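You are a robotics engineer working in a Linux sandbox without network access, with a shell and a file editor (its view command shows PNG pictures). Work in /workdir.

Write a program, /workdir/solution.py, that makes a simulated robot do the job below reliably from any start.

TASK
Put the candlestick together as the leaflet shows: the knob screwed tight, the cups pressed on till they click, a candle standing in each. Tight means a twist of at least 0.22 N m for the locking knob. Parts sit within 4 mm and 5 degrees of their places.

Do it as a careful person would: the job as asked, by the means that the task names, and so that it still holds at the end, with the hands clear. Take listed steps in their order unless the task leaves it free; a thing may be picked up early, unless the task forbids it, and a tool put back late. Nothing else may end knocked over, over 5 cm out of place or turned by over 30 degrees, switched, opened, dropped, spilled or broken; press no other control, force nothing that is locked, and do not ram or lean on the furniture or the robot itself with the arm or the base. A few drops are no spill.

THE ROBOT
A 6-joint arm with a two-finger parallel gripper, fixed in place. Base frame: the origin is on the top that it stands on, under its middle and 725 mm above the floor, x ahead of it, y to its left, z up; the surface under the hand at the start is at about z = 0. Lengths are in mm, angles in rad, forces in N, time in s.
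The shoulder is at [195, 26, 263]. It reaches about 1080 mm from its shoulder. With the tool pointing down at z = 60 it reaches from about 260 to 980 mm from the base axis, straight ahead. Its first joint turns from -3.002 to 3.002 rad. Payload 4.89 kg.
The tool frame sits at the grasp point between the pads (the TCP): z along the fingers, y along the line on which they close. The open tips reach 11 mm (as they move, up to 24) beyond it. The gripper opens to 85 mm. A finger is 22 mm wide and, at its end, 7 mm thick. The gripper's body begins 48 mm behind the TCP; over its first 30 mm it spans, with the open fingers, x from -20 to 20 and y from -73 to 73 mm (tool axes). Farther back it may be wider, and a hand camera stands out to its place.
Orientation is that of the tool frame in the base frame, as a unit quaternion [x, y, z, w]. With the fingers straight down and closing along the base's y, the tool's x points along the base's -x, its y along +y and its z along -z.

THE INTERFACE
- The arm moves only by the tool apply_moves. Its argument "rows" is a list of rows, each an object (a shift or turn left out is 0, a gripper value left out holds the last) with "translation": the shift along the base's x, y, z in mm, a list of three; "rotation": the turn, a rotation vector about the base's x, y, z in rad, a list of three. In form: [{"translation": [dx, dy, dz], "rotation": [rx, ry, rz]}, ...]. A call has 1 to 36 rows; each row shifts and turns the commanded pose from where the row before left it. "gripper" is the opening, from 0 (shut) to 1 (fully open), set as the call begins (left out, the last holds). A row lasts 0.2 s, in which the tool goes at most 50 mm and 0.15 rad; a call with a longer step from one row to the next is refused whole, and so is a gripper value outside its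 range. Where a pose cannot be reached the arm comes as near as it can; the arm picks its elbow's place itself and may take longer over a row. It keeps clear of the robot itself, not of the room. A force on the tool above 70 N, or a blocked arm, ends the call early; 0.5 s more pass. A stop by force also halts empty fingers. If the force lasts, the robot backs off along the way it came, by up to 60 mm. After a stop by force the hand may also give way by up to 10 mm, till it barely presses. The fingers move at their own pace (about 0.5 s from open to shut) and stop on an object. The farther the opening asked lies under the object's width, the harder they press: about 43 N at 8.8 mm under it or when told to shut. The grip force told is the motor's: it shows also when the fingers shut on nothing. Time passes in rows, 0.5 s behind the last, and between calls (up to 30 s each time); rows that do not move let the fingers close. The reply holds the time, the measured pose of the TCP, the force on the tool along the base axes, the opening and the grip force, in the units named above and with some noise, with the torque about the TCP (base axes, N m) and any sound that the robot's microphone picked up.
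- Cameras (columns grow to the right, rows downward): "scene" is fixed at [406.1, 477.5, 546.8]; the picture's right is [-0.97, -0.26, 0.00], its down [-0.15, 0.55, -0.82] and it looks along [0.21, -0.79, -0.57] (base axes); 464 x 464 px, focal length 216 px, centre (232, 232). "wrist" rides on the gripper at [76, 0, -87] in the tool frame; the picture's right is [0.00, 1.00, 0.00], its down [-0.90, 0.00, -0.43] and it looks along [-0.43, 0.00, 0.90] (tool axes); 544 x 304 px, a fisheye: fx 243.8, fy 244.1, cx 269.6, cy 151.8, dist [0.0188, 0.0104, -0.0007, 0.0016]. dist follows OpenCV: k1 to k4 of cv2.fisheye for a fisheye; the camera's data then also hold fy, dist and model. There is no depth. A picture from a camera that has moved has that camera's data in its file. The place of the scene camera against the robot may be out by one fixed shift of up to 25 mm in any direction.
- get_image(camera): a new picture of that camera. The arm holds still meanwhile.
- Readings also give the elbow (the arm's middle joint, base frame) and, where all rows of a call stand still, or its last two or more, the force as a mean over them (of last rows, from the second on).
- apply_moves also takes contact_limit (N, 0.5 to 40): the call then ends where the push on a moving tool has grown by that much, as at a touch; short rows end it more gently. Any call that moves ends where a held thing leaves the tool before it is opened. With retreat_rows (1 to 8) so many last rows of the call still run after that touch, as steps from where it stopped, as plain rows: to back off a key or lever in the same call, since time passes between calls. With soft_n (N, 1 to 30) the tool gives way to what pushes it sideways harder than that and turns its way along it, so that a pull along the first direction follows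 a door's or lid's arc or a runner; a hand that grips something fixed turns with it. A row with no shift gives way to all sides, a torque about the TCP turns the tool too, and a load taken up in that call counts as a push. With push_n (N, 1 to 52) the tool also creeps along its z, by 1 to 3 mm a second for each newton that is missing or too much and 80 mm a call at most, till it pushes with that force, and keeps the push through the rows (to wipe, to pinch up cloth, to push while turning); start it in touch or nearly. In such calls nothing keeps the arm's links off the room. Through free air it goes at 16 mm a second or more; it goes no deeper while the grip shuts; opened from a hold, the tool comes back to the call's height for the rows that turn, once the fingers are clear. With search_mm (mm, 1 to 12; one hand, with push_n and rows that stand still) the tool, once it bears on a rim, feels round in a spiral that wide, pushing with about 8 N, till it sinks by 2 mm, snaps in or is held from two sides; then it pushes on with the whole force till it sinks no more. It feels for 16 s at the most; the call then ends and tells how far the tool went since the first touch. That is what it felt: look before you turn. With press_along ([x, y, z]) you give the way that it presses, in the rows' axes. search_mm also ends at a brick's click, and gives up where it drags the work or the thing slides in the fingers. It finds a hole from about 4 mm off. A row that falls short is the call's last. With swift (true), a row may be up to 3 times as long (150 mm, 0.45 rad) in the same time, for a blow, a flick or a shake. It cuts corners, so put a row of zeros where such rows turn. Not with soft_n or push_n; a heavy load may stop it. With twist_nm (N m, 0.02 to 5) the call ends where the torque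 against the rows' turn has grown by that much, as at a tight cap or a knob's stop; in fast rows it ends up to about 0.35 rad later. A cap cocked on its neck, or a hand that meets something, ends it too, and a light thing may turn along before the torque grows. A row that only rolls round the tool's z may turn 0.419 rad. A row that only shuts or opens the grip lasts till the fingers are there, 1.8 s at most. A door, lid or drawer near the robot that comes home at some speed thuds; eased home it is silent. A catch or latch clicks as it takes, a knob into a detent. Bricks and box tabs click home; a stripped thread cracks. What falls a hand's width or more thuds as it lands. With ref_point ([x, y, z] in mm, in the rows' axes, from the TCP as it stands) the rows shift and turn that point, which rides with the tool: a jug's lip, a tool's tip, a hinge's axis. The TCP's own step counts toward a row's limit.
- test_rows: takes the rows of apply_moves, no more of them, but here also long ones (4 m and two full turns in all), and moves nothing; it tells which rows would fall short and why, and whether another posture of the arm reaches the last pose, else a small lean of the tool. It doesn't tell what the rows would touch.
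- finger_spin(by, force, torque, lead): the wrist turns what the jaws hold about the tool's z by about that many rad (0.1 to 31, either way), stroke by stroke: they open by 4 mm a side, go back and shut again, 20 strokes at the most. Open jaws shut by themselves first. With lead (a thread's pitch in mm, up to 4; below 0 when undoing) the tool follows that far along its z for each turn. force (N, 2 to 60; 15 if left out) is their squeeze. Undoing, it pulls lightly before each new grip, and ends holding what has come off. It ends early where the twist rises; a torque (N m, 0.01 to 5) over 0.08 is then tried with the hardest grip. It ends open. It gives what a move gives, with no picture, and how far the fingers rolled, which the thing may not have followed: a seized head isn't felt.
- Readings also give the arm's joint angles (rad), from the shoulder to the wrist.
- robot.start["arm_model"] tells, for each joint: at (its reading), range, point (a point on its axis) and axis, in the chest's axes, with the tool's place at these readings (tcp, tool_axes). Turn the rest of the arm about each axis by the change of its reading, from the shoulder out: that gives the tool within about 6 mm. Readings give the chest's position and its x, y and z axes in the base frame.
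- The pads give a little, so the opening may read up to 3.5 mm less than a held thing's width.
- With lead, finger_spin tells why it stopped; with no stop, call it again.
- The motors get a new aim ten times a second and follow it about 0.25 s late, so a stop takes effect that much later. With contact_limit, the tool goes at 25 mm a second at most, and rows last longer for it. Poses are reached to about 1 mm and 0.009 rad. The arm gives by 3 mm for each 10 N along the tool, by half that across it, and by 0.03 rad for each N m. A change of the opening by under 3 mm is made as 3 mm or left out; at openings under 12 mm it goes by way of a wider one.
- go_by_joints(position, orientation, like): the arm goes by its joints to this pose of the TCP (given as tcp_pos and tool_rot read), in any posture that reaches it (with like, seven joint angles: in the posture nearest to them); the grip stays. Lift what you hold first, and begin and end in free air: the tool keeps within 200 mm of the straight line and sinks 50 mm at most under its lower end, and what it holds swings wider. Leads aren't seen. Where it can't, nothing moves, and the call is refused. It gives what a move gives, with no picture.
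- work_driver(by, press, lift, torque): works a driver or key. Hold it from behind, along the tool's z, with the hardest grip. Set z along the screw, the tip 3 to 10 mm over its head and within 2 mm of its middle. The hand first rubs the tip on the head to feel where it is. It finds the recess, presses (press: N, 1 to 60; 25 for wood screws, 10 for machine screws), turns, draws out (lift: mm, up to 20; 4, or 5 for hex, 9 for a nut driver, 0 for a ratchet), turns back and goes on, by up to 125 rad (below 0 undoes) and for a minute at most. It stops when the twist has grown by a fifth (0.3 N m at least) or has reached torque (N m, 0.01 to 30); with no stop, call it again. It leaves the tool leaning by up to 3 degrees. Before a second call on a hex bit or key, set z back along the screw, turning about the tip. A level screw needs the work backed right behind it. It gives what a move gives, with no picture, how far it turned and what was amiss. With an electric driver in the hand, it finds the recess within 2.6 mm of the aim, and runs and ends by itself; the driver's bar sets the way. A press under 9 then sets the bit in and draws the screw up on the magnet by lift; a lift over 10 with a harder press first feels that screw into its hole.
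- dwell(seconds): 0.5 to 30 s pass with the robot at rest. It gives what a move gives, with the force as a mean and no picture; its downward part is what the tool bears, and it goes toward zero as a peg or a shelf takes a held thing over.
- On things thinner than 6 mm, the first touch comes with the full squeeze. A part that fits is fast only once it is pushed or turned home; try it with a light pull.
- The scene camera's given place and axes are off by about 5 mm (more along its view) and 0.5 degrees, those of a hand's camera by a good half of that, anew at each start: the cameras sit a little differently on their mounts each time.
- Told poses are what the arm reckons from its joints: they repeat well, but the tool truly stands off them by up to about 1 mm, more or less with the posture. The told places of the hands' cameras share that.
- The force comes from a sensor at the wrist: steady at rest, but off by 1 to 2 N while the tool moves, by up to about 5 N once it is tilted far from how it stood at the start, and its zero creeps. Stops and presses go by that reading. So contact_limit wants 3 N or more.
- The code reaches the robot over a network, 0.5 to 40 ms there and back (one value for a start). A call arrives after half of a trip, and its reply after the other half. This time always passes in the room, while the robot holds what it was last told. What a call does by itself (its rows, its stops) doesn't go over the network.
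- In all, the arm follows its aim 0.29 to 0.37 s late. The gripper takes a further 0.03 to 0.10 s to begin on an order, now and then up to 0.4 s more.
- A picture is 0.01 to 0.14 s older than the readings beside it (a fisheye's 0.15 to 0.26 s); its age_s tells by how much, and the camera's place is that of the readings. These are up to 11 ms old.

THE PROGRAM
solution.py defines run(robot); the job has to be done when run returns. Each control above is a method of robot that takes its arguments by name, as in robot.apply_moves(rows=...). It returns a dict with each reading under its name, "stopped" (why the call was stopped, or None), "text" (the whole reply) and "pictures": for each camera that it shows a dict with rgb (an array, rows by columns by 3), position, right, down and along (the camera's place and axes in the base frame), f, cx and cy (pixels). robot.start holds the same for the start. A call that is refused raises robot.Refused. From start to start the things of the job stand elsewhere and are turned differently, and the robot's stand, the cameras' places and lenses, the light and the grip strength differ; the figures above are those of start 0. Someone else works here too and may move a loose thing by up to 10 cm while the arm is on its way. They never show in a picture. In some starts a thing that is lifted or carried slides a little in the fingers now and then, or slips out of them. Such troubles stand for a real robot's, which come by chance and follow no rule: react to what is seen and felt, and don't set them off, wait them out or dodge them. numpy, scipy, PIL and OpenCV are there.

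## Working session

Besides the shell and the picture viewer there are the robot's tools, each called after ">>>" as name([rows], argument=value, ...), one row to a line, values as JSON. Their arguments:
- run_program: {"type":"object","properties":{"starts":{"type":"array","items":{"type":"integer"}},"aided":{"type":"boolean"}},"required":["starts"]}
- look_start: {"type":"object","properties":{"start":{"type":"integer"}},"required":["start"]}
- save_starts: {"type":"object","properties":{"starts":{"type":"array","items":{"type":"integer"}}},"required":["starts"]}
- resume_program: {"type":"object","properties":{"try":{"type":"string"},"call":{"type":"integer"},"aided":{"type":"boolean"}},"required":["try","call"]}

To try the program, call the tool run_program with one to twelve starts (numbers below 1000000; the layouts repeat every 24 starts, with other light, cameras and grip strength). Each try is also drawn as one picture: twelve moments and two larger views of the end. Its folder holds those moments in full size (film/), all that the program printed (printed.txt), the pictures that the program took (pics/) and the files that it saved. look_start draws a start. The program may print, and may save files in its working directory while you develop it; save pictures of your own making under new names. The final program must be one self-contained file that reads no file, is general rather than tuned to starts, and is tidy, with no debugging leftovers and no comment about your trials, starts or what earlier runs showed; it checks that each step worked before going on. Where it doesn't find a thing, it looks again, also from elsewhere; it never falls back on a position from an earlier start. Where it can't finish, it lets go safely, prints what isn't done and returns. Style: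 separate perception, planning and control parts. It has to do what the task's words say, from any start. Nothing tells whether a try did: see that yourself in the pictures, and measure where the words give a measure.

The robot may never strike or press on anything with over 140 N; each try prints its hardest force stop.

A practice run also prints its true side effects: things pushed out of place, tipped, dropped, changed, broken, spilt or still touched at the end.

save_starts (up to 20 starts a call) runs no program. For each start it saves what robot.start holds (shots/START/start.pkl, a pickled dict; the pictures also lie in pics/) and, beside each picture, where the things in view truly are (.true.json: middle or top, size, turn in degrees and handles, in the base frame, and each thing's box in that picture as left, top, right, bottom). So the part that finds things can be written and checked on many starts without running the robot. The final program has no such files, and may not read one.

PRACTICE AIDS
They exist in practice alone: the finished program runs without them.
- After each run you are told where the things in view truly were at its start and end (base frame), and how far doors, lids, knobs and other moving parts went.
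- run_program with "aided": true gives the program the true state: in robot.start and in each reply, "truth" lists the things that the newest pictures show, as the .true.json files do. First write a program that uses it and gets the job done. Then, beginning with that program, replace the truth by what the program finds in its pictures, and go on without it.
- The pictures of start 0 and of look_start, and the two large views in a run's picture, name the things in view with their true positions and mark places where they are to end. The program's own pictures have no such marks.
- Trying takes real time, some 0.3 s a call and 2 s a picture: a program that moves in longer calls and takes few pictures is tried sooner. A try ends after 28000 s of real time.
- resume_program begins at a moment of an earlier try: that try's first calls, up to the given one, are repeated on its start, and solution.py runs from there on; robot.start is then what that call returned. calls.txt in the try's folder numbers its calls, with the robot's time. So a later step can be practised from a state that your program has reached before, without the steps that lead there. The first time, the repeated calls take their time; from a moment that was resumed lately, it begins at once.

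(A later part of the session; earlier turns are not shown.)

```bash
cd /workdir; cat src/i_hand.py src/j_scout.py
```

```text
# ======================================================================================
# Control: the hand
# ======================================================================================

STILL = {'translation': [0.0, 0.0, 0.0]}
FULL_OPENING, LOOKING_OPENING = 85.0, 14.0
GIVE = np.array([0.15, 0.15, 0.3])      # mm that the arm gives for each N


class Setback(Exception):
    """A step did not work, and may be tried again."""


class Slipped(Setback):
    """The held part has left the fingers."""

    def __init__(self, part):
        super().__init__(f'the {part.kind.name} slipped out of the fingers')
        self.part = part


def rows_through(poses, step=49.5, angle=0.148):
    """Rows that lead from the first pose through the others in straight lines."""
    rows = []
    for start, goal in zip(poses, poses[1:]):
        shift = goal[:3, 3] - start[:3, 3]
        vector = turn_vector(goal[:3, :3] @ start[:3, :3].T)
        count = int(max(1, np.ceil(norm(shift) / step), np.ceil(norm(vector) / angle)))
        rows += [{'translation': (shift / count).tolist(), 'rotation': (vector / count).tolist()}] * count
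    return rows


class Hand:
    """The robot's hand: moves to absolute poses, grips, feels, listens and takes pictures."""

    def __init__(self, robot, world):
        self.robot, self.world = robot, world
        self.reading = robot.start
        self.optics = Optics()
        self.settled = False
        self.held = None            # the held part, with its pose in the tool's frame
        self.held_width = 0.0
        self.free_force = np.zeros(3)
        self.clicked = False

    @property
    def pose(self):
        return frame(Rotation.from_quat(self.reading['tool_rot']).as_matrix(), self.reading['tcp_pos'])

    @property
    def width(self):
        return float(self.reading['grip_width'])

    @property
    def load(self):
        """The force on the tool beyond what it felt in free air."""
        return np.array(self.reading['force'], float) - self.free_force

    def balls(self, opening=None):
        widths = {round(self.width), round(self.width if opening is None else opening)}
        return np.vstack([hand_balls(width) for width in widths] + ([part_balls(*self.held.solid)] if self.held else []))

    def call(self, name, **arguments):
        self.reading = getattr(self.robot, name)(**arguments)
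        self.settled = False
        self.clicked |= bool(re.search(r'heard:.*(snap|click)', self.reading['text']))
        if self.held and self.width < self.held_width - 6:
            part, self.held = Part(self.held.kind, self.pose @ self.held.pose, sure=False), None
            raise Slipped(part)
        return self.reading['stopped']

    def run(self, rows, opening=None, **options):
        """Run rows; tells why they were cut short, if so."""
        if opening is not None:
            options['gripper'] = float(np.clip(opening / FULL_OPENING, 0, 1))
        for first in range(0, len(rows), 36):
            if self.call('apply_moves', rows=rows[first:first + 36], **options):
                return self.reading['stopped']
        self.settled = rows[-2:] == [STILL] * 2
        return None

    def move(self, *goals, step=49.5, settle=0, opening=None):
        """Go through free air, by way of the poses."""
        stopped = self.run(rows_through([self.pose, *goals], step) + [STILL] * settle, opening)
        if stopped and self.held:
            self.run([STILL] * 2)
        if stopped or goals and norm(self.pose[:3, 3] - goals[-1][:3, 3]) > (5 if settle else 15):
            raise Setback(f'a move fell short ({stopped})')

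    def feel(self, goal, limit, step=5.0):
        """Go gently to a pose, or until something is touched."""
        return self.run(rows_through([self.pose, goal], step), contact_limit=limit)

    def relieve(self):
        """Give way to what the tool presses on."""
        for _ in range(3):
            if norm(self.load) > 4:
                self.run([{'translation': (GIVE * self.load).tolist()}, STILL])

    def open_to(self, opening):
        self.held = None
        self.move(settle=2, opening=opening)

    def close_on(self, width):
        """Grip firmly; False if what is between the pads has another width."""
        self.move(settle=3, opening=max(width - 12, 0))
        return abs(self.width - width) < 0.1 * width + 1

    def can_follow(self, poses):
        thinned = poses[:-4:len(poses) // 25 + 1] + poses[-4:]
        return not self.robot.test_rows(rows=rows_through([self.pose, *thinned], 1000, 3)).get('would fall short')

    def travel(self, ways, opening=None):
        """Go to the first pose of the first way that can be followed to its end; tells which."""
        balls, solids = self.balls(opening), self.world.solids()
        for number, way in enumerate(ways[:40]):
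            route = plan_route(self.pose, way[0], balls, solids)
            if route and self.can_follow(route + list(way[1:])):
                self.move(*route, settle=2, opening=opening)
                self.free_force = np.array(self.reading['force'], float)
                return number
            note('no way', number, route is not None)  #DEV
        raise Setback('there is no free way for the arm')

    def look(self):
        if not self.settled:
            self.move(settle=2)
        return View(self.robot.get_image(camera='wrist')['pictures']['wrist'], self.optics, self.width)


# ======================================================================================
# Control: looking for things
# ======================================================================================

def facing(point):
    """The camera's heading over a point when the wrist is not rolled."""
    return float(Posture.swing_for(point))


class Scout:
    """Takes the camera to where things can be seen, and keeps the world up to date."""

    def __init__(self, hand, world):
        self.hand, self.world = hand, world
        self.misses = []        # (kind, place) where a close look showed no such part

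    def view(self, target, heading, lean, distance, floor=HEADROOM):
        """A picture of the target from the wished viewpoint or the nearest free one."""
        hand = self.hand
        opening = None if hand.held else LOOKING_OPENING
        poses = plan_viewpoints(target, heading, lean, distance, hand.balls(opening), self.world.solids(), floor)
        hand.travel([[pose] for pose in poses], opening)
        view = hand.look()
        if hand.held:
            view.own_parts.append((hand.held.kind.shape, view.tool @ hand.held.pose))
        return view

    def overview(self, place, heading):
        """A picture of the table round a place, from high up."""
        offset = (place - SHOULDER) * [1, 1, 0]
        target = SHOULDER * [1, 1, 0] + unit(offset) * np.clip(norm(offset), 330, 700)
        return self.view(target, heading + np.pi * (abs(wrap(heading - facing(target))) > 2.2), -0.3, 420)

    def views_round(self, target, distance, twist=0.0, floor=HEADROOM):
        """Three pictures of the target, from different sides."""
        sides = [(-1.6, -0.3), (0.0, 0.35), (1.6, 0.0)][::1 if Posture(self.hand.pose).roll > 0 else -1]
        return [self.view(target, facing(target) + side + twist, lean, distance, floor) for side, lean in sides]

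    def lookouts(self):
        """Places all round the work, to look at when something is missing."""
        home = bearing((self.hand.pose if self.world.foot is None else self.world.foot)[:3, 3] - SHOULDER)
        return [SHOULDER + radius * level(home + swing)
                for swing in (0, 0.6, -0.6, 1.2, -1.2) for radius in (380, 700) if abs(home + swing) < 2.1]

    def survey(self):
        """Find the leaflet and the foot, calibrate the camera on the foot, and find the parts."""
        hand, world, start = self.hand, self.world, self.hand.pose[:3, 3]
        pictures = hand.robot.start['pictures']
        first = [View(pictures['scene'], Optics()), View(pictures['wrist'], hand.optics, hand.width)]
        views = []
        for side in (0.75, -0.75):
            pose = within_reach(frame(pointing_down(facing(start) + side, -0.15), (*start[:2], 400)))
            hand.move(*glide(hand.pose, pose), settle=2, opening=LOOKING_OPENING)
            views.append(hand.look())
        hand.optics.learn_cast(views, start)
        first[0].optics.learn_cast(first[:1], start)
        leaflet = find_leaflet(Chart(first + views, STAND))
        note('leaflet', leaflet is not None and (leaflet[:2, 3], np.degrees(bearing(leaflet[:3, 0]))))  #DEV
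        if leaflet is not None:
            world.fixtures.update({LEAFLET: leaflet, WALL: leaflet})
        views += self.find_foot(first + views, self.calibrate)
        chart = Chart(views, world.surroundings() + world.candlestick())
        racks = [carry(pose, kind.shape.middle) for kind in (CANDLES, ARMS)
                 for _, pose in chart.spot(kind.shape, height=kind.raised, least=0.1)[:1]]
        heading = bearing(racks[0] - racks[-1]) + np.pi / 2 if racks else facing(start)
        places = racks[:1] + [world.foot[:3, 3]] + racks[1:]
        views += [self.overview(place + 80 * unit((start - place) * [1, 1, 0]), heading) for place in places]
        self.take_stock(views)

    def calibrate(self, guess):
        views = self.views_round(guess[:3, 3] + 90 * UP, 170)
        self.hand.optics.error = np.eye(4)
        return calibrate_on_foot(views, guess), views

    def find_foot(self, views, measure):
        """Spot the foot in these views or in new ones, and measure it from close by; gives the close views."""
        world, tried = self.world, []
        for place in self.lookouts():
            spots = [pose for _, pose in Chart(views, world.surroundings()).spot(FOOT.plate, least=0.12)
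                     if 200 < norm((pose[:3, 3] - SHOULDER)[:2]) < 850 and all(norm(pose[:3, 3] - p) > 15 for p in tried)]
            if spots:
                tried.append(spots[0][:3, 3])
                fit, close = measure(spots[0])
                note('foot', tried[-1], fit.quality, fit.pose[:3, 3], self.hand.optics.error[:3, 3])  #DEV
                if fit.quality > SURE:
                    world.foot = fit.pose
                    return close
                views = views + close
            views = views + [self.overview(place, facing(place) + 0.8)]
        raise Setback('the foot was not found')

    def find_foot_again(self):
        """Find the foot after it has been moved."""
        world, former = self.world, self.world.foot
        top = max(carry(pose, shape.corners)[:, 2].max() for shape, pose in world.candlestick())

        def measure(guess):
            guess = frame(former[:3, :3], guess[:3, 3])
            views = self.views_round(guess[:3, 3] + 90 * UP, top + 120, floor=top)
            return fit_foot(views, guess, [(kind.shape, guess @ pose) for (kind, _), pose in world.mounted.items()]), views

        centre = former[:3, 3]
        self.find_foot([self.view(centre, facing(centre) + side, -0.3, 450, top) for side in (0.8, -0.8)], measure)

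    def take_stock(self, views, fallen=None):
        """Find the loose parts anew; those of one kind may have fallen over."""
        world = self.world
        world.chart = chart = Chart(views, world.surroundings() + world.candlestick())
        world.loose = []
        for kind in (ARMS, CANDLES, KNOBS, CUPS):
            def ruled_out(place):
                return sum(other is kind and norm((place - missed)[:2]) < 25 for other, missed in self.misses) > 1

            count = len(world.free_seats(kind))
            parts = spot_parts(chart, kind, count, ruled_out, kind is fallen) if count else []
            world.loose += parts
            if parts and kind.holder:
                pose = spot_near(chart, kind.holder, [part.middle for part in parts], 500 if kind is CUPS else 100, 0.3)
                if pose is not None:
                    world.holders[kind.holder] = pose
            if kind is CANDLES:
                chart.cover([part.solid for part in parts if part.sure])
        mug = spot_near(chart, MUG, [world.foot[:3, 3]], 900, 0.2)
        if mug is not None:
            world.fixtures[MUG] = mug

    def search(self, kind, near=None):
        """Look over the table again for parts of a kind, first round a given place."""
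        world, places = self.world, [] if near is None else [near]
        for place in [part.middle for part in world.loose] + [world.foot[:3, 3]]:
            if all(norm((place - other)[:2]) > 190 for other in places):
                places.append(place)
        views = [self.overview(places[0], facing(places[0]) - 0.9)]
        views += [self.overview(place, facing(place) + 0.9) for place in places]
        further = self.lookouts()
        while True:
            self.take_stock(views, kind)
            if any(part.kind is kind for part in world.loose):
                return
            if not further:
                raise Setback(f'no loose {kind.name} was found')
            views += [self.overview(place, facing(place) + side) for place, side in zip(further, (0.7, -0.7))]
            further = further[2:]

    def examine(self, part):
        """Look at a loose part from three sides to learn how it lies; False, and forget it, if it is not there."""
        world, kind = self.world, part.kind
        views = self.views_round(part.middle, 230, twist=0.8 * (len(self.misses) % 2))
        for shape, pose in world.holders.items():
            if shape.distance(carry(inverse(pose), part.middle[None]))[0] < 60:
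                fit = best_fit(shape, [pose], views, [6, 6, 0.1, 0, 0, 0.06], [other.solid for other in world.loose])
                note('holder', fit.quality, fit.pose[:3, 3] - pose[:3, 3])  #DEV
                world.holders[shape] = fit.pose if fit.quality > 0.3 else pose
        fit = fit_anyhow(kind, part.pose, views, world.solids(part))
        note('examined', kind.name, fit.quality, carry(fit.pose, kind.shape.middle), np.degrees(tilt_of(fit.pose)))  #DEV
        twin = any(other is not part and overlap(other.solid, (kind.shape, fit.pose)) > 0.5 for other in world.loose)
        if fit.quality < SURE or twin:
            self.misses.append((kind, part.middle))
            world.loose.remove(part)
            return False
        standing = tilt_of(fit.pose) < deg(4) and kind.shape.underside(fit.pose) < 20
        pose = straightened(fit.pose, carry(fit.pose, kind.shape.middle)) if standing else fit.pose
        part.pose, part.sure = levelled(kind.shape, pose), True
        return True

    def confirm(self, kind, index, views):
        """Check that a mounted part sits at its seat; if not, it counts as loose again."""
        world = self.world
        seat = world.placed(kind, index)[1]
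        fit = fit_in_place(kind.shape, seat, views, world.candlestick((kind, index)), play=2.0)
        note('confirm', kind.name, index, fit.quality, (inverse(seat) @ fit.pose)[:3, 3], np.degrees(tilt_of(fit.pose)))  #DEV
        if fit.quality > SURE and sits_at(kind.shape, fit.pose, seat):
            return True
        part, was = Part(kind, seat, sure=False), world.mounted.pop((kind, index))
        world.loose.insert(0, part)
        if self.examine(part) and sits_at(kind.shape, part.pose, seat):
            world.loose.remove(part)
            world.mounted[kind, index] = was
        return (kind, index) in world.mounted
```

```bash
cd /workdir; cat src/k_job.py; cat dev/harness.py
```

```text
# ======================================================================================
# Control: the job
# ======================================================================================

THREAD_PITCH = 1.25
TIGHT = 0.3             # N m, with some to spare over the 0.22 asked
MOST_SETBACKS = 9       # for each kind of part


class Job:
    """Mounts the parts one by one, in the leaflet's order."""

    def __init__(self, robot):
        self.world = World()
        self.hand = Hand(robot, self.world)
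        self.scout = Scout(self.hand, self.world)
        self.failed_grips = []

    def run(self):
        self.scout.survey()
        for kind in KINDS:
            self.mount_all(kind)
        self.inspect()

    def mount_all(self, kind):
        setbacks, lost_at = 0, None
        while self.world.free_seats(kind):
            try:
                if not self.hand.held:
                    if lost_at is not None or not self.parts(kind):
                        near, lost_at = lost_at, None
                        self.scout.search(kind, near)
                    part = self.parts(kind)[0]
                    if not self.pick(part):
                        lost_at = part.middle
                        raise Setback(f'a {kind.name} is not where it was')
                if not self.mount():
                    setbacks += 0.4
                    self.put_down()
            except (Setback, self.hand.robot.Refused) as setback:
                print(f'{setback}; trying again')
                note('SETBACK', setback)  #DEV
                setbacks += 1
                if isinstance(setback, Slipped):
                    lost_at = setback.part.middle
                self.recover()
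            if setbacks > MOST_SETBACKS:
                raise Setback(f'too much went wrong with the {kind.name}s')

    def parts(self, kind):
        return [part for part in self.world.loose if part.kind is kind]

    def recover(self):
        """Come clear of whatever the hand is in."""
        hand = self.hand
        hand.relieve()
        if not hand.held:
            hand.open_to(min(hand.width + 12, 55))
        if hand.pose[2, 3] < 200:
            lift = 25 * bool(hand.held)
            hand.feel(backed(hand.pose, 0, lift), 15)
            hand.feel(backed(hand.pose, 50), 15)

    def pick(self, part):
        """Take a loose part in hand; False if it is not there."""
        hand, world, kind = self.hand, self.world, part.kind
        examined = False
        for _ in range(5):
            if not part.sure:
                examined = True
                if not self.scout.examine(part):
                    return False
            picks = [pick for pick in plan_picks(world, part, hand.pose)
                     if not any(norm(pick.tool[:3, 3] - tool[:3, 3]) < 8 and norm(pick.tool[:3, :3] - tool[:3, :3]) < 0.3
                                for tool in self.failed_grips[:-1])]
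            if not picks:
                world.loose.append(world.loose.pop(world.loose.index(part)))
                part.sure = False
                raise Setback(f'there is no way to grip a {kind.name}')
            pick = picks[hand.travel([[backed(pick.tool, STANDOFF), pick.tool] for pick in picks], picks[0].grip.width + SPARE)]
            fit = fit_resting(kind, part.pose, [hand.look()], world.solids(part))
            moved = carry(fit.pose, kind.shape.middle) - part.middle
            note('pick', kind.name, pick.grip.family, round(pick.cost), fit.quality, moved, part.middle)  #DEV
            if fit.quality < SURE and not (examined and fit.quality > 0.3):
                part.sure = False
                continue
            if fit.quality >= SURE:
                part.pose = fit.pose if kind.shape.period or tilt_of(part.pose) > 0.3 else shifted(part.pose, moved)
            if norm(moved) < 6 or fit.quality < SURE:
                self.grip(part, pick)
                return True
        raise Setback(f'a {kind.name} could not be seen well')

    def grip(self, part, pick):
        hand, tool = self.hand, part.pose @ pick.grip.pose
        self.failed_grips.append(tool)
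        hand.move(backed(tool, STANDOFF - 15), backed(tool, 34), opening=pick.grip.width + SPARE)
        part.sure = False
        hand.feel(tool, 7, step=6)
        note('at grip', hand.pose[:3, 3] - tool[:3, 3])  #DEV
        if norm(hand.pose[:3, 3] - tool[:3, 3]) > 3.5:
            raise Setback(f'the fingers met something on their way to a {part.kind.name}')
        if not hand.close_on(pick.grip.width):
            raise Setback(f'the grip on a {part.kind.name} is {hand.width:.0f} mm wide')
        self.failed_grips.pop()
        self.world.loose.remove(part)
        held = inverse(pick.grip.pose)
        held[:3, 3] += (tool[:3, 3] - hand.pose[:3, 3]) @ tool[:3, :3] * [1, 0, 1]
        hand.held, hand.held_width = Part(part.kind, held), hand.width
        hand.move(backed(hand.pose, 0, pick.lift), backed(hand.pose, 40, pick.lift), step=16)

    def measure_held(self, view):
        held = self.hand.held
        fit = fit_held(held, view, [])
        note('held', held.kind.name, fit.quality, carry(fit.pose, held.kind.shape.middle) - held.middle, np.degrees(turn_vector(fit.pose[:3, :3] @ held.pose[:3, :3].T)))  #DEV
        if fit.quality > 0.35:
            held.pose = fit.pose
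        view.own_parts.append((held.kind.shape, view.tool @ held.pose))

    def measure_carrier(self, kind, index, view):
        """Measure what a part is to be mounted on; False if it is not where it was."""
        world, place = self.world, (kind.carrier, index if kind.carrier else 0)
        shape, pose = world.placed(*place)
        fit = fit_in_place(shape, pose, [view], world.candlestick(place))
        note('carrier', index, fit.quality, (inverse(pose) @ fit.pose)[:3, 3], np.degrees(turn_vector(pose[:3, :3].T @ fit.pose[:3, :3])))  #DEV
        if fit.quality < SURE:
            return False
        if kind.carrier:
            world.mounted[place] = inverse(world.foot) @ fit.pose
        else:
            world.foot = fit.pose
        return True

    def mount(self):
        """Mount the held part; False if that cannot be done in this grip."""
        hand, world, kind = self.hand, self.world, self.hand.held.kind
        foot_checked, tries = False, 0
        for _ in range(6):
            placings = plan_mounts(world, kind, hand.held.pose, hand.held_width, hand.pose)
            if not placings or tries == 2:
                break
            placing = placings[hand.travel([[backed(p.tool, 0, kind.hover), p.tool] for p in placings])]
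            view, planned = hand.look(), hand.held.pose
            self.measure_held(view)
            if not self.measure_carrier(kind, placing.index, view) and not foot_checked:
                foot_checked = True
                self.scout.find_foot_again()
                continue
            tool = aligned(placing.tool, hand.held.pose, world.seat(kind, placing.index), not kind.shape.period)
            if norm(tool[:3, 3] - placing.tool[:3, 3]) > 5 or angle_between(planned[:3, 2], hand.held.pose[:3, 2]) > deg(4):
                continue
            tries += 1
            if self.insert(kind, tool):
                self.fasten(kind, placing.index, tool)
                return True
            hand.relieve()
            hand.move(backed(tool, 0, kind.hover), step=16)
        return False

    def insert(self, kind, tool):
        """Lower the held part onto its seat, feeling for the way in if it stops short."""
        hand = self.hand

        def height():
            return hand.pose[2, 3] - tool[2, 3]

        hand.clicked = False
        hand.move(backed(tool, 0, kind.entry + 5), step=16, settle=1)
        hand.feel(backed(tool, 0, -3), 5, step=4)
        note('insert', kind.name, height(), hand.pose[:2, 3] - tool[:2, 3])  #DEV
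        for _ in range(2):
            if height() > kind.slack:
                before = height()
                hand.run([STILL] * 2, push_n=10, search_mm=2.5, press_along=[0, 0, -1])
                hand.relieve()
                note('searched', height(), hand.pose[:2, 3] - tool[:2, 3])  #DEV
                if height() > before - 2:
                    break
        return height() <= kind.slack

    def fasten(self, kind, index, tool):
        """Make the inserted part fast, let go and check it."""
        hand, world = self.hand, self.world
        seat = world.seat(kind, index)
        fast = self.screw(seat) if kind is KNOBS else self.press() if kind is CUPS else True
        hand.open_to(hand.held_width + SPARE)
        hand.move(backed(hand.pose, STANDOFF), step=25, settle=2)
        if not fast:
            world.loose.insert(0, Part(kind, seat, sure=False))
            raise Setback(f'a {kind.name} did not go fast')
        world.mounted[kind, index] = inverse(world.foot) @ seat
        if not self.scout.confirm(kind, index, [hand.look()]):
            raise Setback(f'a {kind.name} does not sit right')

    def press(self):
        """Press the cup down, harder each time, until it clicks."""
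        hand = self.hand
        for force in (25, 31, 37):
            if not hand.clicked:
                hand.feel(backed(hand.pose, 0, -GIVE[2] * force - 6), force, step=1.5)
                hand.relieve()
        return hand.clicked

    def screw(self, seat):
        """Run the knob down its thread in long strokes, then tighten it."""
        hand, lead = self.hand, THREAD_PITCH / (2 * np.pi)
        start, grip_height = hand.pose, inverse(hand.held.pose)[2, 3]
        poses = [shifted(turned(start, -angle * UP, seat[:3, 3]), -(lead * angle + min(angle, 1.0)) * UP)
                 for angle in np.arange(0, 2.5, 0.14)]
        resisted = hand.run(rows_through(poses), twist_nm=0.12)
        for _ in range(14):
            hand.open_to(hand.held_width + 12)
            if resisted:
                break
            tool = frame(pointing_down(facing(seat[:3, 3]) + 2.65), (*seat[:2, 3], hand.pose[2, 3]))
            back = Posture(hand.pose).roll + 2.65
            hand.run(rows_through([turned(hand.pose, share * back * UP) for share in (0, 0.5, 1)], angle=0.41))
            hand.move(tool)
            if not hand.close_on(hand.held_width):
                return False
            resisted = hand.run([{'translation': [0, 0, -0.41 * lead], 'rotation': [0, 0, -0.41]}] * 13, twist_nm=0.1)
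        for _ in range(3):
            stopped = hand.call('finger_spin', by=6, force=20, torque=TIGHT, lead=THREAD_PITCH)
            note('knob', hand.pose[2, 3] - grip_height - seat[2, 3])  #DEV
            if stopped and 'torque asked' in stopped:
                return abs(hand.pose[2, 3] - grip_height - seat[2, 3]) < 3.5
        return False

    def put_down(self):
        """Set the held part on the table, upright if possible, to grip it anew."""
        hand, world, kind = self.hand, self.world, self.hand.held.kind
        places = free_places(world)
        for attempt in range(3):
            planned = hand.held.pose
            placings = plan_put_downs(world, kind, planned, hand.held_width, hand.pose, places, np.inf)
            if not placings:
                raise Setback(f'there is no place to put a {kind.name} down')
            placing = placings[hand.travel([[backed(p.tool, 0, 50), p.tool] for p in placings])]
            self.measure_held(hand.look())
            if angle_between(planned[:3, 2], hand.held.pose[:3, 2]) < deg(5):
                break
        target = placing.tool @ planned
        tool = aligned(placing.tool, hand.held.pose, target, not kind.shape.period)
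        hand.move(backed(tool, 0, 9), step=20, settle=1)
        hand.feel(backed(tool, 0, -4), 4, step=2)
        note('put down', kind.name, np.degrees(tilt_of(target)), hand.pose[:3, 3] - tool[:3, 3])  #DEV
        hand.open_to(hand.held_width + SPARE)
        world.loose.insert(0, Part(kind, levelled(kind.shape, target), sure=tilt_of(target) < 0.1))
        hand.move(backed(hand.pose, STANDOFF), step=20)

    def inspect(self):
        """Look at the finished candlestick, and put back any candle that does not stand in its cup."""
        world = self.world
        views = self.scout.views_round(world.foot[:3, 3] + 130 * UP, 330, floor=225)
        for kind, index in list(world.mounted):
            self.scout.confirm(kind, index, views)
        self.mount_all(CANDLES)

    def finish(self):
        """Let go of anything that is still held, and take the hand up and clear."""
        hand = self.hand
        if hand.held:
            self.put_down()
        hand.travel([[within_reach(shifted(hand.pose, max(0.0, 330 - hand.pose[2, 3]) * UP))]])

    def left_to_do(self):
        return [f'{len(self.world.free_seats(kind))} {kind.name}(s)' for kind in KINDS if self.world.free_seats(kind)]


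def run(robot):
    robot = spy(robot)  #DEV
    job = Job(robot)
    for step in (job.run, job.finish):
        try:
            step()
        except (Setback, robot.Refused) as setback:
            print(f'Stopped: {setback}.')
    left = job.left_to_do()
    print(f'Not mounted: {", ".join(left)}.' if left else 'The candlestick is put together.')
import pickle as _pk
np.set_printoptions(precision=2,suppress=True,linewidth=200)
class Spy:
    """dev only: logs calls and saves pictures"""
    def __init__(s,robot,verbose=True):
        s.r=robot; s.start=robot.start; s.Refused=robot.Refused; s.n=0; s.last=robot.start; s.truth=robot.start.get('truth'); s.verbose=verbose
        s.log=open('log.txt','w')
        _pk.dump(dict(robot.start),open('start.pkl','wb'))
    def __getattr__(s,name):
        def f(**kw):
            s.n+=1
            r=getattr(s.r,name)(**kw)
            if r.get('truth') is not None: s.truth=r['truth']
            if name=='get_image':
                _pk.dump(dict(r['pictures'][kw['camera']],width=s.last['grip_width'],tcp=s.last['tcp_pos'],rot=s.last['tool_rot'],truth=r.get('truth')),open(f'v{s.n:03d}.pkl','wb'))
                s.log.write(f'[{s.n}] picture {kw["camera"]}\n')
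            elif name=='test_rows': s.log.write(f'[{s.n}] test {r["text"]}\n')
            else:
                s.last=r
                skip=('time','tcp_pos','tool_rot','force:','torque','grip_','joint','elbow','chest')
                extra=' | '.join(l for l in r['text'].split('\n') if not l.startswith(skip))
                o={k:v for k,v in kw.items() if k!='rows'}
                s.log.write(f"[{s.n}] t={r['time']} {name} {len(kw.get('rows',[]))} {o} p={r['tcp_pos']} F={r['force']} M={r['torque']} w={r['grip_width']} g={r['grip_force']} stopped={r['stopped']} {extra}\n")
            s.log.flush()
            return r
        return f
    def say(s,*a):
        s.log.write('   # '+' '.join(str(x) for x in a)+'\n'); s.log.flush()
    def things(s,name): return [t for t in s.truth if name in t['name']]
_SPY=[]
def spy(robot):
    _SPY.append(Spy(robot)); return _SPY[-1]
def _fmt(x):
    if isinstance(x,(float,np.floating)): return f'{x:.2f}'
    if isinstance(x,np.ndarray): return '['+' '.join(f'{v:.1f}' for v in x.ravel())+']'
    if isinstance(x,(tuple,list)): return '('+' '.join(_fmt(v) for v in x)+')'
    return str(x)
def note(*a):
    if _SPY: _SPY[-1].say(*[_fmt(x) for x in a])
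```

```bash
cd /workdir; cat src/d_camera.py src/e_chart.py src/f_recognise.py
```

```text
# ======================================================================================
# Perception: pictures, and fitting shapes to them
# ======================================================================================

CAMERA_AT = np.array([76.3, 0.0, -86.3])
CAMERA_PITCH = deg(25.5)
CAMERA_MOUNT = frame(turn(-CAMERA_PITCH * EY) @ turn(np.pi / 2 * UP), CAMERA_AT)
MOUNT_DOUBT = np.array([3.0, 3.0, 5.0, 0.008, 0.008, 0.008])


def sample(image, pixels):
    """Image values at (column, row) positions of any leading shape."""
    pixels = np.asarray(pixels, np.float32)
    flat = pixels.reshape(-1, 2)
    padded = np.vstack([flat, np.zeros((-len(flat) % 512 + 512, 2), np.float32)]).reshape(-1, 512, 2)
    values = cv2.remap(image, padded, None, cv2.INTER_LINEAR, borderMode=cv2.BORDER_REPLICATE)
    return values.reshape(-1, *image.shape[2:])[:len(flat)].reshape(*pixels.shape[:-1], *image.shape[2:])


def ramp(values, low, high):
    return np.clip((values - low) / (high - low), 0, 1)


def tones_of(image):
    """Red over green, green over blue, and green, as logarithms."""
    red, green, blue = np.moveaxis(np.log(image + 4), -1, 0)
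    return np.stack([red - green, green - blue, green], axis=-1)


def colour_maps(tones):
    """How much each pixel looks like each material, from its tones against the table's hue."""
    a, b, light = np.moveaxis(tones, -1, 0)
    table = ramp(np.hypot(a - 0.01, 0.7 * (b - 0.01)), 0.075, 0.045)
    light = light - np.median(light[table > 0.5] if table.sum() > 500 else light)
    blue = ramp(-a - b, 0.36, 0.58) * ramp(-b, 0.15, 0.25) * ramp(light, 0.25, 0.0)
    red = ramp(a - np.abs(b), 0.2, 0.4)
    yellow = ramp(b - 0.8 * a, 0.14, 0.3) * ramp(b, 0.1, 0.2)
    wood = ramp(a, 0.07, 0.13) * (1 - yellow) * (1 - red)
    grey = ramp(-a - b, 0.55, 0.35)
    return {'table': table * ramp(light, -1.2, -0.8), 'blue': blue, 'red': red, 'yellow': yellow, 'wood': wood,
            'rack': np.maximum(wood, blue), 'teal': ramp(-a - np.abs(b), 0.15, 0.3),
            'black': grey * ramp(-a - b, 0.08, 0.15) * ramp(light, -0.3, -0.5),
            'paper': grey * ramp(-a - b, 0.04, 0.09) * ramp(light, -0.3, -0.05)}


class Optics:
    """What has been learnt about one camera: its mounting error and the table's hue in it."""

    def __init__(self):
        self.error = np.eye(4)
        self.cast = np.zeros(3, np.float32)

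    def learn_cast(self, views, centre):
        """Take the commonest hue on the table round this point as the table's."""
        points = np.array([(centre[0] + x, centre[1] + y, 0.0) for x, y in product(range(-240, 241, 12), repeat=2)])
        hues = np.vstack([tones_of(sample(view.smooth, view.project(points[view.sees(points)])))[:, :2]
                          for view in views])
        company = (np.linalg.norm(hues[::4, None] - hues[::4], axis=2) < 0.03).sum(1)
        common = hues[::4][company.argmax()]
        self.cast[:2] = np.median(hues[np.linalg.norm(hues - common, axis=1) < 0.05], axis=0)


class View:
    """One picture with its camera; a wrist picture also knows the tool's pose and opening."""

    def __init__(self, picture, optics, width=None):
        self.optics = optics
        self.rgb = np.asarray(picture['rgb'])
        axes = np.array([picture['right'], picture['down'], picture['along']], float).T
        self.told = frame(Rotation.from_matrix(axes).as_matrix(), picture['position'])
        self.focal = np.array([picture['f'], picture.get('fy', picture['f'])], float)
        self.centre = np.array([picture['cx'], picture['cy']], float)
        self.fisheye = picture.get('model') == 'fisheye'
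        self.distortion = np.r_[np.asarray(picture.get('dist', np.zeros(4)))[3::-1], 1.0]
        self.smooth = cv2.GaussianBlur(self.rgb.astype(np.float32), (0, 0), 0.7)
        self.tool = self.told @ inverse(CAMERA_MOUNT)
        self.own_parts = [] if width is None else [(hand_shape(round(width)), self.tool)]
        self._colours = None

    @property
    def pose(self):
        return self.told @ self.optics.error

    @property
    def eye(self):
        return self.pose[:3, 3]

    def lens(self, local):
        """Pixels of points that are given in the camera's axes."""
        radius = np.hypot(local[..., 0], local[..., 1]) + 1e-9
        angle = np.arctan2(radius, local[..., 2])
        if self.fisheye:
            angle = np.minimum(angle, 1.7)
            bent = angle * np.polyval(self.distortion, angle ** 2)
        else:
            bent = np.tan(np.minimum(angle, 1.5))
        return local[..., :2] * (bent / radius)[..., None] * self.focal + self.centre

    def project(self, points):
        return self.lens(carry(inverse(self.pose), points))

    def in_frame(self, pixels, margin=3):
        rows, columns = self.rgb.shape[:2]
        inside = (pixels > margin).all(-1) & (pixels < [columns - 1 - margin, rows - 1 - margin]).all(-1)
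        if self.fisheye:
            inside &= np.linalg.norm(pixels - self.centre, axis=-1) < columns / 2 - 6
        return inside

    def hidden(self, points, solids):
        """Which points have the hand or one of the (shape, pose) solids in front of them."""
        hidden = np.zeros(len(points), bool)
        rays = unit(self.eye - points)
        for shape, pose in self.own_parts + list(solids):
            offset = carry(pose, shape.middle) - points
            nearest = (offset * rays).sum(1)
            near = np.flatnonzero((np.linalg.norm(offset - nearest[:, None] * rays, axis=1) < shape.reach) & ~hidden)
            steps = nearest[near, None] + np.arange(-shape.reach, shape.reach, 1.2)
            between = (steps > 0.8) & (steps < np.linalg.norm(self.eye - points[near], axis=1)[:, None] - 20)
            probes = carry(inverse(pose), points[near, None] + steps[..., None] * rays[near, None])
            hidden[near] = (shape.holds(probes) & between).any(1)
        return hidden

    def sees(self, points, solids=()):
        seen = self.in_frame(self.project(points))
        seen[seen] = ~self.hidden(points[seen], solids)
        return seen

    def cover(self, mask, solids):
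        """Clear the pixels that the solids take up in a mask of the picture's size."""
        for shape, pose in solids:
            spacing = max(3, round(shape.reach / 25))
            points = carry(pose, shape.filling(spacing))
            pixels = self.project(points)
            radii = 1 + 0.75 * spacing * self.focal[0] / np.maximum(np.linalg.norm(points - self.eye, axis=1), 30)
            near = (np.abs(pixels - self.centre) < self.centre + 20).all(1)
            for pixel, radius in zip(np.round(pixels[near]).astype(int).tolist(), radii[near].round().astype(int).tolist()):
                cv2.circle(mask, pixel, radius, 0, -1)

    def colour(self, name):
        if self._colours is None:
            self._colours = colour_maps(tones_of(self.smooth) - self.optics.cast)
        return self._colours[name]


class Edges:
    """The edge samples of a shape that one view can see."""

    def __init__(self, view, shape, pose, others=()):
        rows = shape.edges(carry(inverse(pose), view.eye))
        points = carry(pose, rows[:, :3])
        pixels = view.project(points)
        tangents = view.project(points + rows[:, 3:6] @ pose[:3, :3].T) - pixels
        scale = view.focal[0] / np.linalg.norm(points - view.eye, axis=1)
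        keep = view.in_frame(pixels) & (np.linalg.norm(tangents, axis=1) > 0.25 * scale) & (points[:, 2] > -3)
        keep[keep] = ~view.hidden(points[keep], [(shape, pose), *others])
        self.view, self.colour, self.local, self.pixels = view, shape.colour, rows[keep, :3], pixels[keep]
        self.normals = unit(tangents[keep]) @ np.array([[0.0, 1.0], [-1.0, 0.0]])
        outward = view.project(points[keep] + rows[keep, 6:] @ pose[:3, :3].T) - self.pixels
        self.outline = rows[keep, 6:].any(1)
        self.normals[(outward * self.normals).sum(1) < 0] *= -1

    def find(self, window):
        """Look across each sample for a colour step; sets targets and found."""
        offsets = np.arange(-window - 1, window + 1.01, 0.25)
        across = self.pixels[:, None] + offsets[:, None] * self.normals[:, None]
        along = self.normals[:, None, ::-1] * [1, -1]
        profile = sum(sample(self.view.smooth, across + k * along) for k in (-1, 0, 1)) / 3
        step = np.linalg.norm(profile[:, 4:] - profile[:, :-4], axis=2)
        offsets, before, here, after = offsets[3:-3], step[:, :-2], step[:, 1:-1], step[:, 2:]
        merit = np.where((here >= before) & (here > after), here * np.exp(-0.5 * (offsets / window) ** 2), 0)
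        inner, outer = (sample(self.view.colour(self.colour), across[:, 3:-3] + k * self.normals[:, None]) for k in (-2, 2))
        ending = self.outline[:, None] * np.maximum(inner - outer, 0) * (window > 2.5)
        best = np.arange(len(merit)), (merit * (1 + 3 * ending)).argmax(1)
        curve = np.minimum(before[best] - 2 * here[best] + after[best], -1e-6)
        self.offsets = offsets[best[1]] + np.clip(0.125 * (before[best] - after[best]) / curve, -0.2, 0.2)
        self.targets = self.pixels + self.offsets[:, None] * self.normals
        self.strength = np.clip((merit[best] - 2.5) / 9, 0, 1)
        return self

    def tints(self):
        """How much the picture has the shape's colour just inside its outline."""
        return sample(self.view.colour(self.colour), (self.pixels - 1.8 * self.normals)[self.outline])

    def linearise(self, pose, pivot):
        """Misses in pixels, and their rates by a (shift, turn) of the shape and of the camera."""
        camera = self.view.pose
        points = carry(pose, self.local)
        local = carry(inverse(camera), points)
        pixels = self.view.lens(local)
        rate = np.stack([((self.view.lens(local + 0.01 * e) - pixels) * self.normals).sum(1) / 0.01
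                         for e in np.eye(3)], axis=1)
        world = rate @ camera[:3, :3].T
        misses = ((self.targets - pixels) * self.normals).sum(1)
        return misses, np.c_[world, np.cross(points - pivot, world)], -np.c_[rate, np.cross(local, rate)]


@dataclass
class Fit:
    pose: np.ndarray
    quality: float    # the share of edge samples that lie on an edge, lessened where the colour is wrong


def fit_shape(shape, pose, views, doubt, others=(), windows=(4, 2.5, 1.5, 1.5), axes=None,
              pivot=None, calibrate=False):
    """Fit a shape's pose to the edges in the views.

    doubt gives the prior spread of the shift along and the turn about the given axes (the
    base's by default) at the pivot.  With calibrate, the camera's mounting is fitted too.
    """
    basis = np.kron(np.eye(2), np.eye(3) if axes is None else axes)
    pivot = shape.middle if pivot is None else pivot
    spread = np.r_[doubt, MOUNT_DOUBT if calibrate else np.zeros(6)] + 1e-6
    optics = views[0].optics
    total = np.r_[np.zeros(6), optics.error[:3, 3], turn_vector(optics.error[:3, :3])] * calibrate
    for window in windows:
        edges = [Edges(view, shape, pose, others).find(window) for view in views]
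        strength = np.concatenate([e.strength for e in edges])
        if len(strength) < 8:
            return Fit(pose, 0.0)
        for scale in (window / 2, window / 4, window / 4, window / 5):
            about = carry(pose, pivot)
            misses, by_shape, by_camera = map(np.concatenate, zip(*(e.linearise(pose, about) for e in edges)))
            rates = np.c_[by_shape @ basis, by_camera] * spread
            weights = strength / (1 + (misses / scale) ** 2) / 0.7 ** 2
            step = spread * np.linalg.solve(rates.T @ (rates * weights[:, None]) + np.eye(12),
                                            rates.T @ (weights * misses) - total / spread)
            total += step
            move = basis @ step[:6]
            pose = shifted(turned(pose, move[3:], about), move[:3])
            if calibrate:
                optics.error = optics.error @ frame(turn(step[9:]), step[6:9])
    share = np.sum((np.abs(misses) < 0.8) & (strength > 0.1)) / (len(misses) + 4)
    tints = np.concatenate([e.tints() for e in edges])
    return Fit(pose, float(share * ramp(tints.sum() / (len(tints) + 1), 0.05, 0.35)))


def best_fit(shape, guesses, views, doubt, others=(), windows=(8, 5, 3, 2), **options):
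    """Try each guess, and polish those that come out best."""
    fits = sorted((fit_shape(shape, guess, views, doubt, others, windows, **options) for guess in guesses),
                  key=lambda fit: -fit.quality)
    return max((fit_shape(shape, fit.pose, views, doubt, others, (2.5, 1.5, 1.5), **options) for fit in fits[:3]),
               key=lambda fit: fit.quality)


def calibrate_on_foot(views, guess):
    """Fit the hand camera's mounting, and the foot's pose, to views of the foot from several sides."""
    plate = fit_shape(FOOT.plate, guess, views, [10, 10, 0.3, 0, 0, 0], [(post(40, FOOT_TOP), guess)],
                      (20, 14, 8, 5, 3, 2), calibrate=True)
    guesses = [turned(plate.pose, deg(yaw) * UP) for yaw in range(0, 90, 9)]
    rough = best_fit(FOOT, guesses, views, [2, 2, 0.1, 0, 0, 0.1], windows=(6, 4, 3))
    return fit_shape(FOOT, rough.pose, views, [3, 3, 0.3, 0, 0, 0.1], windows=(6, 4, 3, 2, 1.5, 1.5), calibrate=True)


# ======================================================================================
# Perception: the table from above
# ======================================================================================

class Chart:
    """Maps of each colour at chosen heights over the table, merged from several views."""

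    CELL = 5.0
    X, Y = np.meshgrid(np.arange(-350.0, 1150, CELL), np.arange(-1150.0, 600, CELL))

    def __init__(self, views, covered=()):
        self.views, self.blocking = views, list(covered)
        self.masks = [view.in_frame(np.dstack(np.indices(view.rgb.shape[:2])[::-1])).astype(np.float32)
                      for view in views]
        for view, mask in zip(views, self.masks):
            view.cover(mask, view.own_parts)
        self._sights = {}
        self.cover(covered)

    def cover(self, solids):
        """Leave known solids out of all that is looked for from now on."""
        self._layers = {}
        for view, mask in zip(self.views, self.masks):
            view.cover(mask, solids)

    def _sight(self, z):
        """For each view: where the cells at this height show, and how sharply."""
        if z not in self._sights:
            points = np.dstack([self.X, self.Y, np.full_like(self.X, z)])
            self._sights[z] = [(view.project(points).astype(np.float32),
                                np.minimum(500 / np.linalg.norm(points - view.eye, axis=2), 1.3).astype(np.float32) ** 3)
                               for view in self.views]
        return self._sights[z]

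    def layer(self, colour, z):
        if (colour, z) not in self._layers:
            total, weight = 0.0, 0.05
            for view, mask, (pixels, sharpness) in zip(self.views, self.masks, self._sight(z)):
                seen = cv2.remap(mask, pixels, None, cv2.INTER_NEAREST) * sharpness
                total, weight = total + seen * cv2.remap(view.colour(colour), pixels, None, cv2.INTER_LINEAR), weight + seen
            self._layers[colour, z] = (total / weight) ** 2
        return self._layers[colour, z]

    def _match(self, shape, pose):
        """For each cell: how well the shape's colour fills the shape there and ends at its sides."""
        gap = max(1, round(0.07 * shape.reach / self.CELL))
        offsets = self.CELL * np.arange(-(shape.reach // self.CELL + 3 * gap + 1), shape.reach // self.CELL + 3 * gap + 2)
        x, y = np.meshgrid(offsets, offsets)
        low, top = (f(carry(pose, shape.corners)[:, 2]) for f in (np.min, np.max))
        scores = []
        for z in 4 * np.round(np.arange(top - 5, low + min(8, (top - low) / 3), -max(12, (top - low) / 5)) / 4):
            inner = shape.distance(carry(inverse(pose), np.dstack([x, y, np.full_like(x, z)]))) < self.CELL / 3
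            near, far = (cv2.dilate(inner.astype(np.uint8), cv2.getStructuringElement(cv2.MORPH_ELLIPSE, (k, k)))
                         for k in (2 * gap + 1, 6 * gap + 1))
            if inner.any():
                kernel = inner / inner.sum() - (far - near) / float((far - near).sum())
                scores.append((inner.sum() ** 0.5, cv2.filter2D(self.layer(shape.colour, z), -1, kernel.astype(np.float32))))
        return sum(weight * score for weight, score in scores) / sum(weight for weight, _ in scores)

    def spot(self, shape, tilt=0.0, height=0.0, least=0.2):
        """(score, pose) of the places where the shape seems to rest in this way, best first."""
        period = shape.period if tilt == 0 else 2 * np.pi
        yaws = np.arange(0, max(period, 1e-3), max(deg(5), 5 / shape.reach))
        best, which = np.full(self.X.shape, -1.0), np.zeros(self.X.shape)
        for yaw in yaws:
            score = self._match(shape, resting(shape, (0, 0), yaw, tilt, height))
            which[score > best] = yaw
            best = np.maximum(best, score)
        peaks = zip(*np.nonzero((best == maximum_filter(best, 9)) & (best > least)))
        return sorted(((float(best[at]), resting(shape, (self.X[at], self.Y[at]), which[at], tilt, height))
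                       for at in peaks), key=lambda found: -found[0])


def find_leaflet(chart):
    """The pose in which the leaflet's sheet covers the most paper and its margin the least, or None."""
    foot, top = np.array([-97.0, 0, 0]), np.array([53.0, 0, 262])
    steps = np.r_[-0.07, np.linspace(0.05, 0.95, 6), 1.07]
    across, up = (a.reshape(-1, 1) for a in np.meshgrid(steps, steps))
    points = foot + up * (top - foot) + (across - 0.5) * 420 * EY
    points[up[:, 0] < 0] = points[up[:, 0] < 0] * [1, 1, 0] - 10 * EX
    inner = ((np.abs(across - 0.5) < 0.5) & (np.abs(up - 0.5) < 0.5))[:, 0]
    papers = [cv2.morphologyEx(view.colour('paper'), cv2.MORPH_CLOSE, np.ones((5, 5))) for view in chart.views]

    def scores(places):
        cosine, sine = np.cos(places[:, 2:]), np.sin(places[:, 2:])
        world = np.dstack([places[:, :1] + cosine * points[:, 0] - sine * points[:, 1],
                           places[:, 1:2] + sine * points[:, 0] + cosine * points[:, 1], 0 * sine + points[:, 2]])
        total = 0.0
        for view, mask, paper in zip(chart.views, chart.masks, papers):
            values = sample(np.dstack([(paper - 0.3) * mask, paper * mask]), view.project(world))
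            total = total + values[:, inner, 0].mean(1) - 0.6 * values[:, ~inner, 1].mean(1)
        return total

    random = np.random.default_rng(0)
    odds = chart.layer('paper', 128).ravel().astype(float) + 1e-9
    cells = random.choice(odds.size, 4000, p=odds / odds.sum())
    places = np.c_[chart.X.ravel()[cells], chart.Y.ravel()[cells], random.uniform(-np.pi, np.pi, len(cells))]
    for spread in (60, 40, 25, 15, 8, 4):
        best = places[np.argsort(-scores(places))[:spread]]
        places = np.vstack([best, np.repeat(best, 900 // spread, axis=0)])
        places[spread:] += random.normal(0, spread, (len(places) - spread, 3)) * [1, 1, 0.004]
    x, y, yaw = places[scores(places).argmax()]
    return upright(x, y, 0, yaw) if scores(places).max() > 0.15 else None


# ======================================================================================
# Perception: telling where the parts are
# ======================================================================================

SURE = 0.55      # the quality of a fit that can be trusted


def nearest_views(views, point, solids, count=3):
    seeing = [view for view in views if view.sees(point[None], solids)[0]]
    return sorted(seeing, key=lambda view: norm(view.eye - point))[:count]


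def overlap(first, second):
    """The share of the first solid that lies within the second."""
    points = carry(inverse(second[1]) @ first[1], first[0].filling(6))
    return float(np.mean(second[0].distance(points) < 1))


def levelled(shape, pose):
    """The same pose of a round shape, turned about its axis so that its x lies level."""
    if shape.period:
        return pose
    axis = pose[:3, 2]
    across = unit(np.cross(axis, UP)) if 0.05 < tilt_of(pose) < 3.09 else unit(EX - axis * axis[0])
    return frame(np.c_[across, np.cross(axis, across), axis], pose[:3, 3])


def rank_silhouettes(shape, stances, shifts, views, others):
    """The stances, each moved by the shift at which it covers most of its colour and least else; best first."""
    points = shape.filling(round(shape.reach / 18, 1))
    evidence = []
    for view in views:
        seen = np.ones(view.rgb.shape[:2], np.float32)
        view.cover(seen, view.own_parts + [solid for solid in others if solid[0].colour == shape.colour])
        evidence.append(cv2.copyMakeBorder(seen * (ramp(view.colour(shape.colour), 0.1, 0.6) - 0.5), *[200] * 4, 0))
    ranked = []
    for stance in stances:
        scores, middle = np.zeros(len(shifts)), carry(stance, shape.middle)
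        for view, image in zip(views, evidence):
            pixels = np.clip(view.project(carry(stance, points)) + 200.5, 50, np.array(image.shape[::-1]) - 50).astype(int)
            low, high = pixels.min(0), pixels.max(0) + 1
            mask = np.zeros((high - low)[::-1], np.float32)
            mask[pixels[:, 1] - low[1], pixels[:, 0] - low[0]] = 1
            mask = cv2.morphologyEx(mask, cv2.MORPH_CLOSE, np.ones((3, 3)))
            table = cv2.matchTemplate(image[low[1] - 48:high[1] + 48, low[0] - 48:high[0] + 48], mask, cv2.TM_CCORR)
            scores += sample(table, view.project(middle + shifts) - view.project(middle) + 48)
        ranked.append((scores.max(), shifted(stance, shifts[scores.argmax()])))
    return [pose for _, pose in sorted(ranked, key=lambda pair: -pair[0])]


def fit_resting(kind, pose, views, others, windows=(10, 6, 4, 2.5)):
    """Fit a part that rests about as given; an upright one may be on the table or in its holder."""
    shape, standing = kind.shape, tilt_of(pose) < 0.3
    doubt = [6, 6, 0.3, 0, 0, 0.1 if shape.period or not standing else 0.0]
    rises = [height - shape.underside(pose) for height in {0.0, kind.raised}] if standing else [0.0]
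    fits = [(best_fit(shape, [shifted(pose, rise * UP)], views, doubt, others, windows), rise) for rise in rises]
    return max(fits, key=lambda pair: pair[0].quality + 0.1 * (abs(pair[1]) < 3))[0]


def fit_anyhow(kind, pose, views, others):
    """Fit a part that lies in any way near this pose, from views of several sides."""
    shape, middle = kind.shape, carry(pose, kind.shape.middle)
    tilts = (0.0, *kind.rests) if shape.period else deg(np.arange(0, 181, 15))
    height = shape.underside(pose) - 8 if shape.underside(pose) > 45 else 0.0
    stances = [resting(shape, middle, yaw, tilt, height) for tilt in tilts
               for yaw in np.linspace(0, 2 * np.pi, 36 if shape.period else int(24 * np.sin(tilt)) + 1, False)]
    shifts = np.array(list(product(range(-20, 21, 2), range(-20, 21, 2), range(0, 31, 3))), float)
    guesses = rank_silhouettes(shape, stances, shifts, views, others)[:8]
    return best_fit(shape, [pose] + guesses, views, [4, 4, 3, 0.15, 0.15, 0.15], others, (6, 4, 2.5))


def spot_parts(chart, kind, count, ruled_out, fallen):
    """The likeliest places of up to so many parts of a kind; with fallen, lying ones are looked for too."""
    shape, found = kind.shape, []
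    stances = [(0.0, kind.raised * (kind is not CUPS))] + [(tilt, 0.0) for tilt in kind.rests if fallen and shape.reach > 40]
    for tilt, height in stances:
        spots = [(score, pose, carry(pose, shape.middle)) for score, pose in chart.spot(shape, tilt, height)]
        spots = [spot for spot in spots if norm((spot[2] - SHOULDER)[:2]) < 1100 and not ruled_out(spot[2])]
        for score, pose, middle in spots[:count + 3]:
            views = nearest_views(chart.views, middle, chart.blocking)
            if views:
                guesses = [pose, turned(pose, np.pi * UP, middle)] if shape.period else [pose]
                fit = max((fit_resting(kind, guess, views, chart.blocking, (5, 3, 2)) for guess in guesses),
                          key=lambda fit: fit.quality)
                found.append((score * (fit.quality + 0.1), Part(kind, levelled(shape, fit.pose), fit.quality > SURE)))
    parts = []
    for merit, part in sorted(found, key=lambda pair: -pair[0]):
        if merit > 0.08 and all(overlap(part.solid, other.solid) < 0.04 for other in parts):
            parts.append(part)
    note('spot', kind.name, [(round(m, 2), p.middle.round().tolist(), p.sure) for m, p in sorted(found, key=lambda pair: -pair[0])][:count + 2])  #DEV
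    return parts[:count]


def spot_near(chart, shape, points, reach, least):
    """The best pose of a fixture that stands within reach of one of the points, or None."""
    for _, pose in chart.spot(shape, least=least):
        if any(norm((pose[:3, 3] - point)[:2]) < reach for point in points):
            return pose
    return None


def fit_held(part, view, others):
    """Fit a held part, which may have slid or swung between the pads; its pose is in the tool's frame."""
    shape, pads = part.kind.shape, 6.0 * UP
    options = dict(others=others, axes=view.tool[:3, :3], pivot=carry(inverse(part.pose), pads))

    def fit_among(swings, slides_across, slides_out):
        guesses = [view.tool @ shifted(turned(part.pose, deg(swing) * EY, pads), x * EX + z * UP)
                   for swing, x, z in product(swings, slides_across, slides_out)]
        return best_fit(shape, guesses, [view], [2, 0.4, 2, 0.006, 0.05, 0.006], windows=(7, 4, 2.5), **options)

    fit = fit_among((0, -7, 7), (0,), (0, 5))
    if fit.quality < SURE:
        wider = fit_among((0, -10, 10, -20, 20, -30, 30), (0, -5, 5), (0, 6, 12))
        fit = max(fit, wider, key=lambda fit: fit.quality)
    return Fit(inverse(view.tool) @ fit.pose, fit.quality)


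def fit_in_place(shape, pose, views, others, play=1.0):
    """Fit the foot or a mounted part, which should be very near this pose."""
    tip = 0.0 if shape is FOOT else 0.015 * play
    doubt = [2 * play, 2 * play, 0.1 if shape is FOOT else 0.5 * play, tip, tip, 0.03 * bool(shape.period)]
    fits = [best_fit(shape, [pose], views, doubt, others, windows) for windows in ((4, 2.5), (10, 6, 4, 2.5))]
    return max(fits, key=lambda fit: fit.quality)


def fit_foot(views, guess, others):
    """Fit the foot near a guess, in whichever way it is turned."""
    plate = fit_shape(FOOT.plate, guess, views, [10, 10, 0.1, 0, 0, 0], [(post(40, FOOT_TOP), guess)], (14, 8, 5, 3))
    guesses = [turned(plate.pose, deg(yaw) * UP) for yaw in range(-45, 45, 9)]
    return best_fit(FOOT, guesses, views, [2, 2, 0.1, 0, 0, 0.1], others, (6, 4, 3))


def sits_at(shape, pose, seat):
    """Whether a part is within the leaflet's 4 mm and 5 degrees of a seat."""
    askew = norm(turn_vector(pose[:3, :3] @ seat[:3, :3].T)) if shape.period else tilt_of(pose)
    return norm(carry(pose, shape.middle) - carry(seat, shape.middle)) < 4 and askew < deg(5)
```

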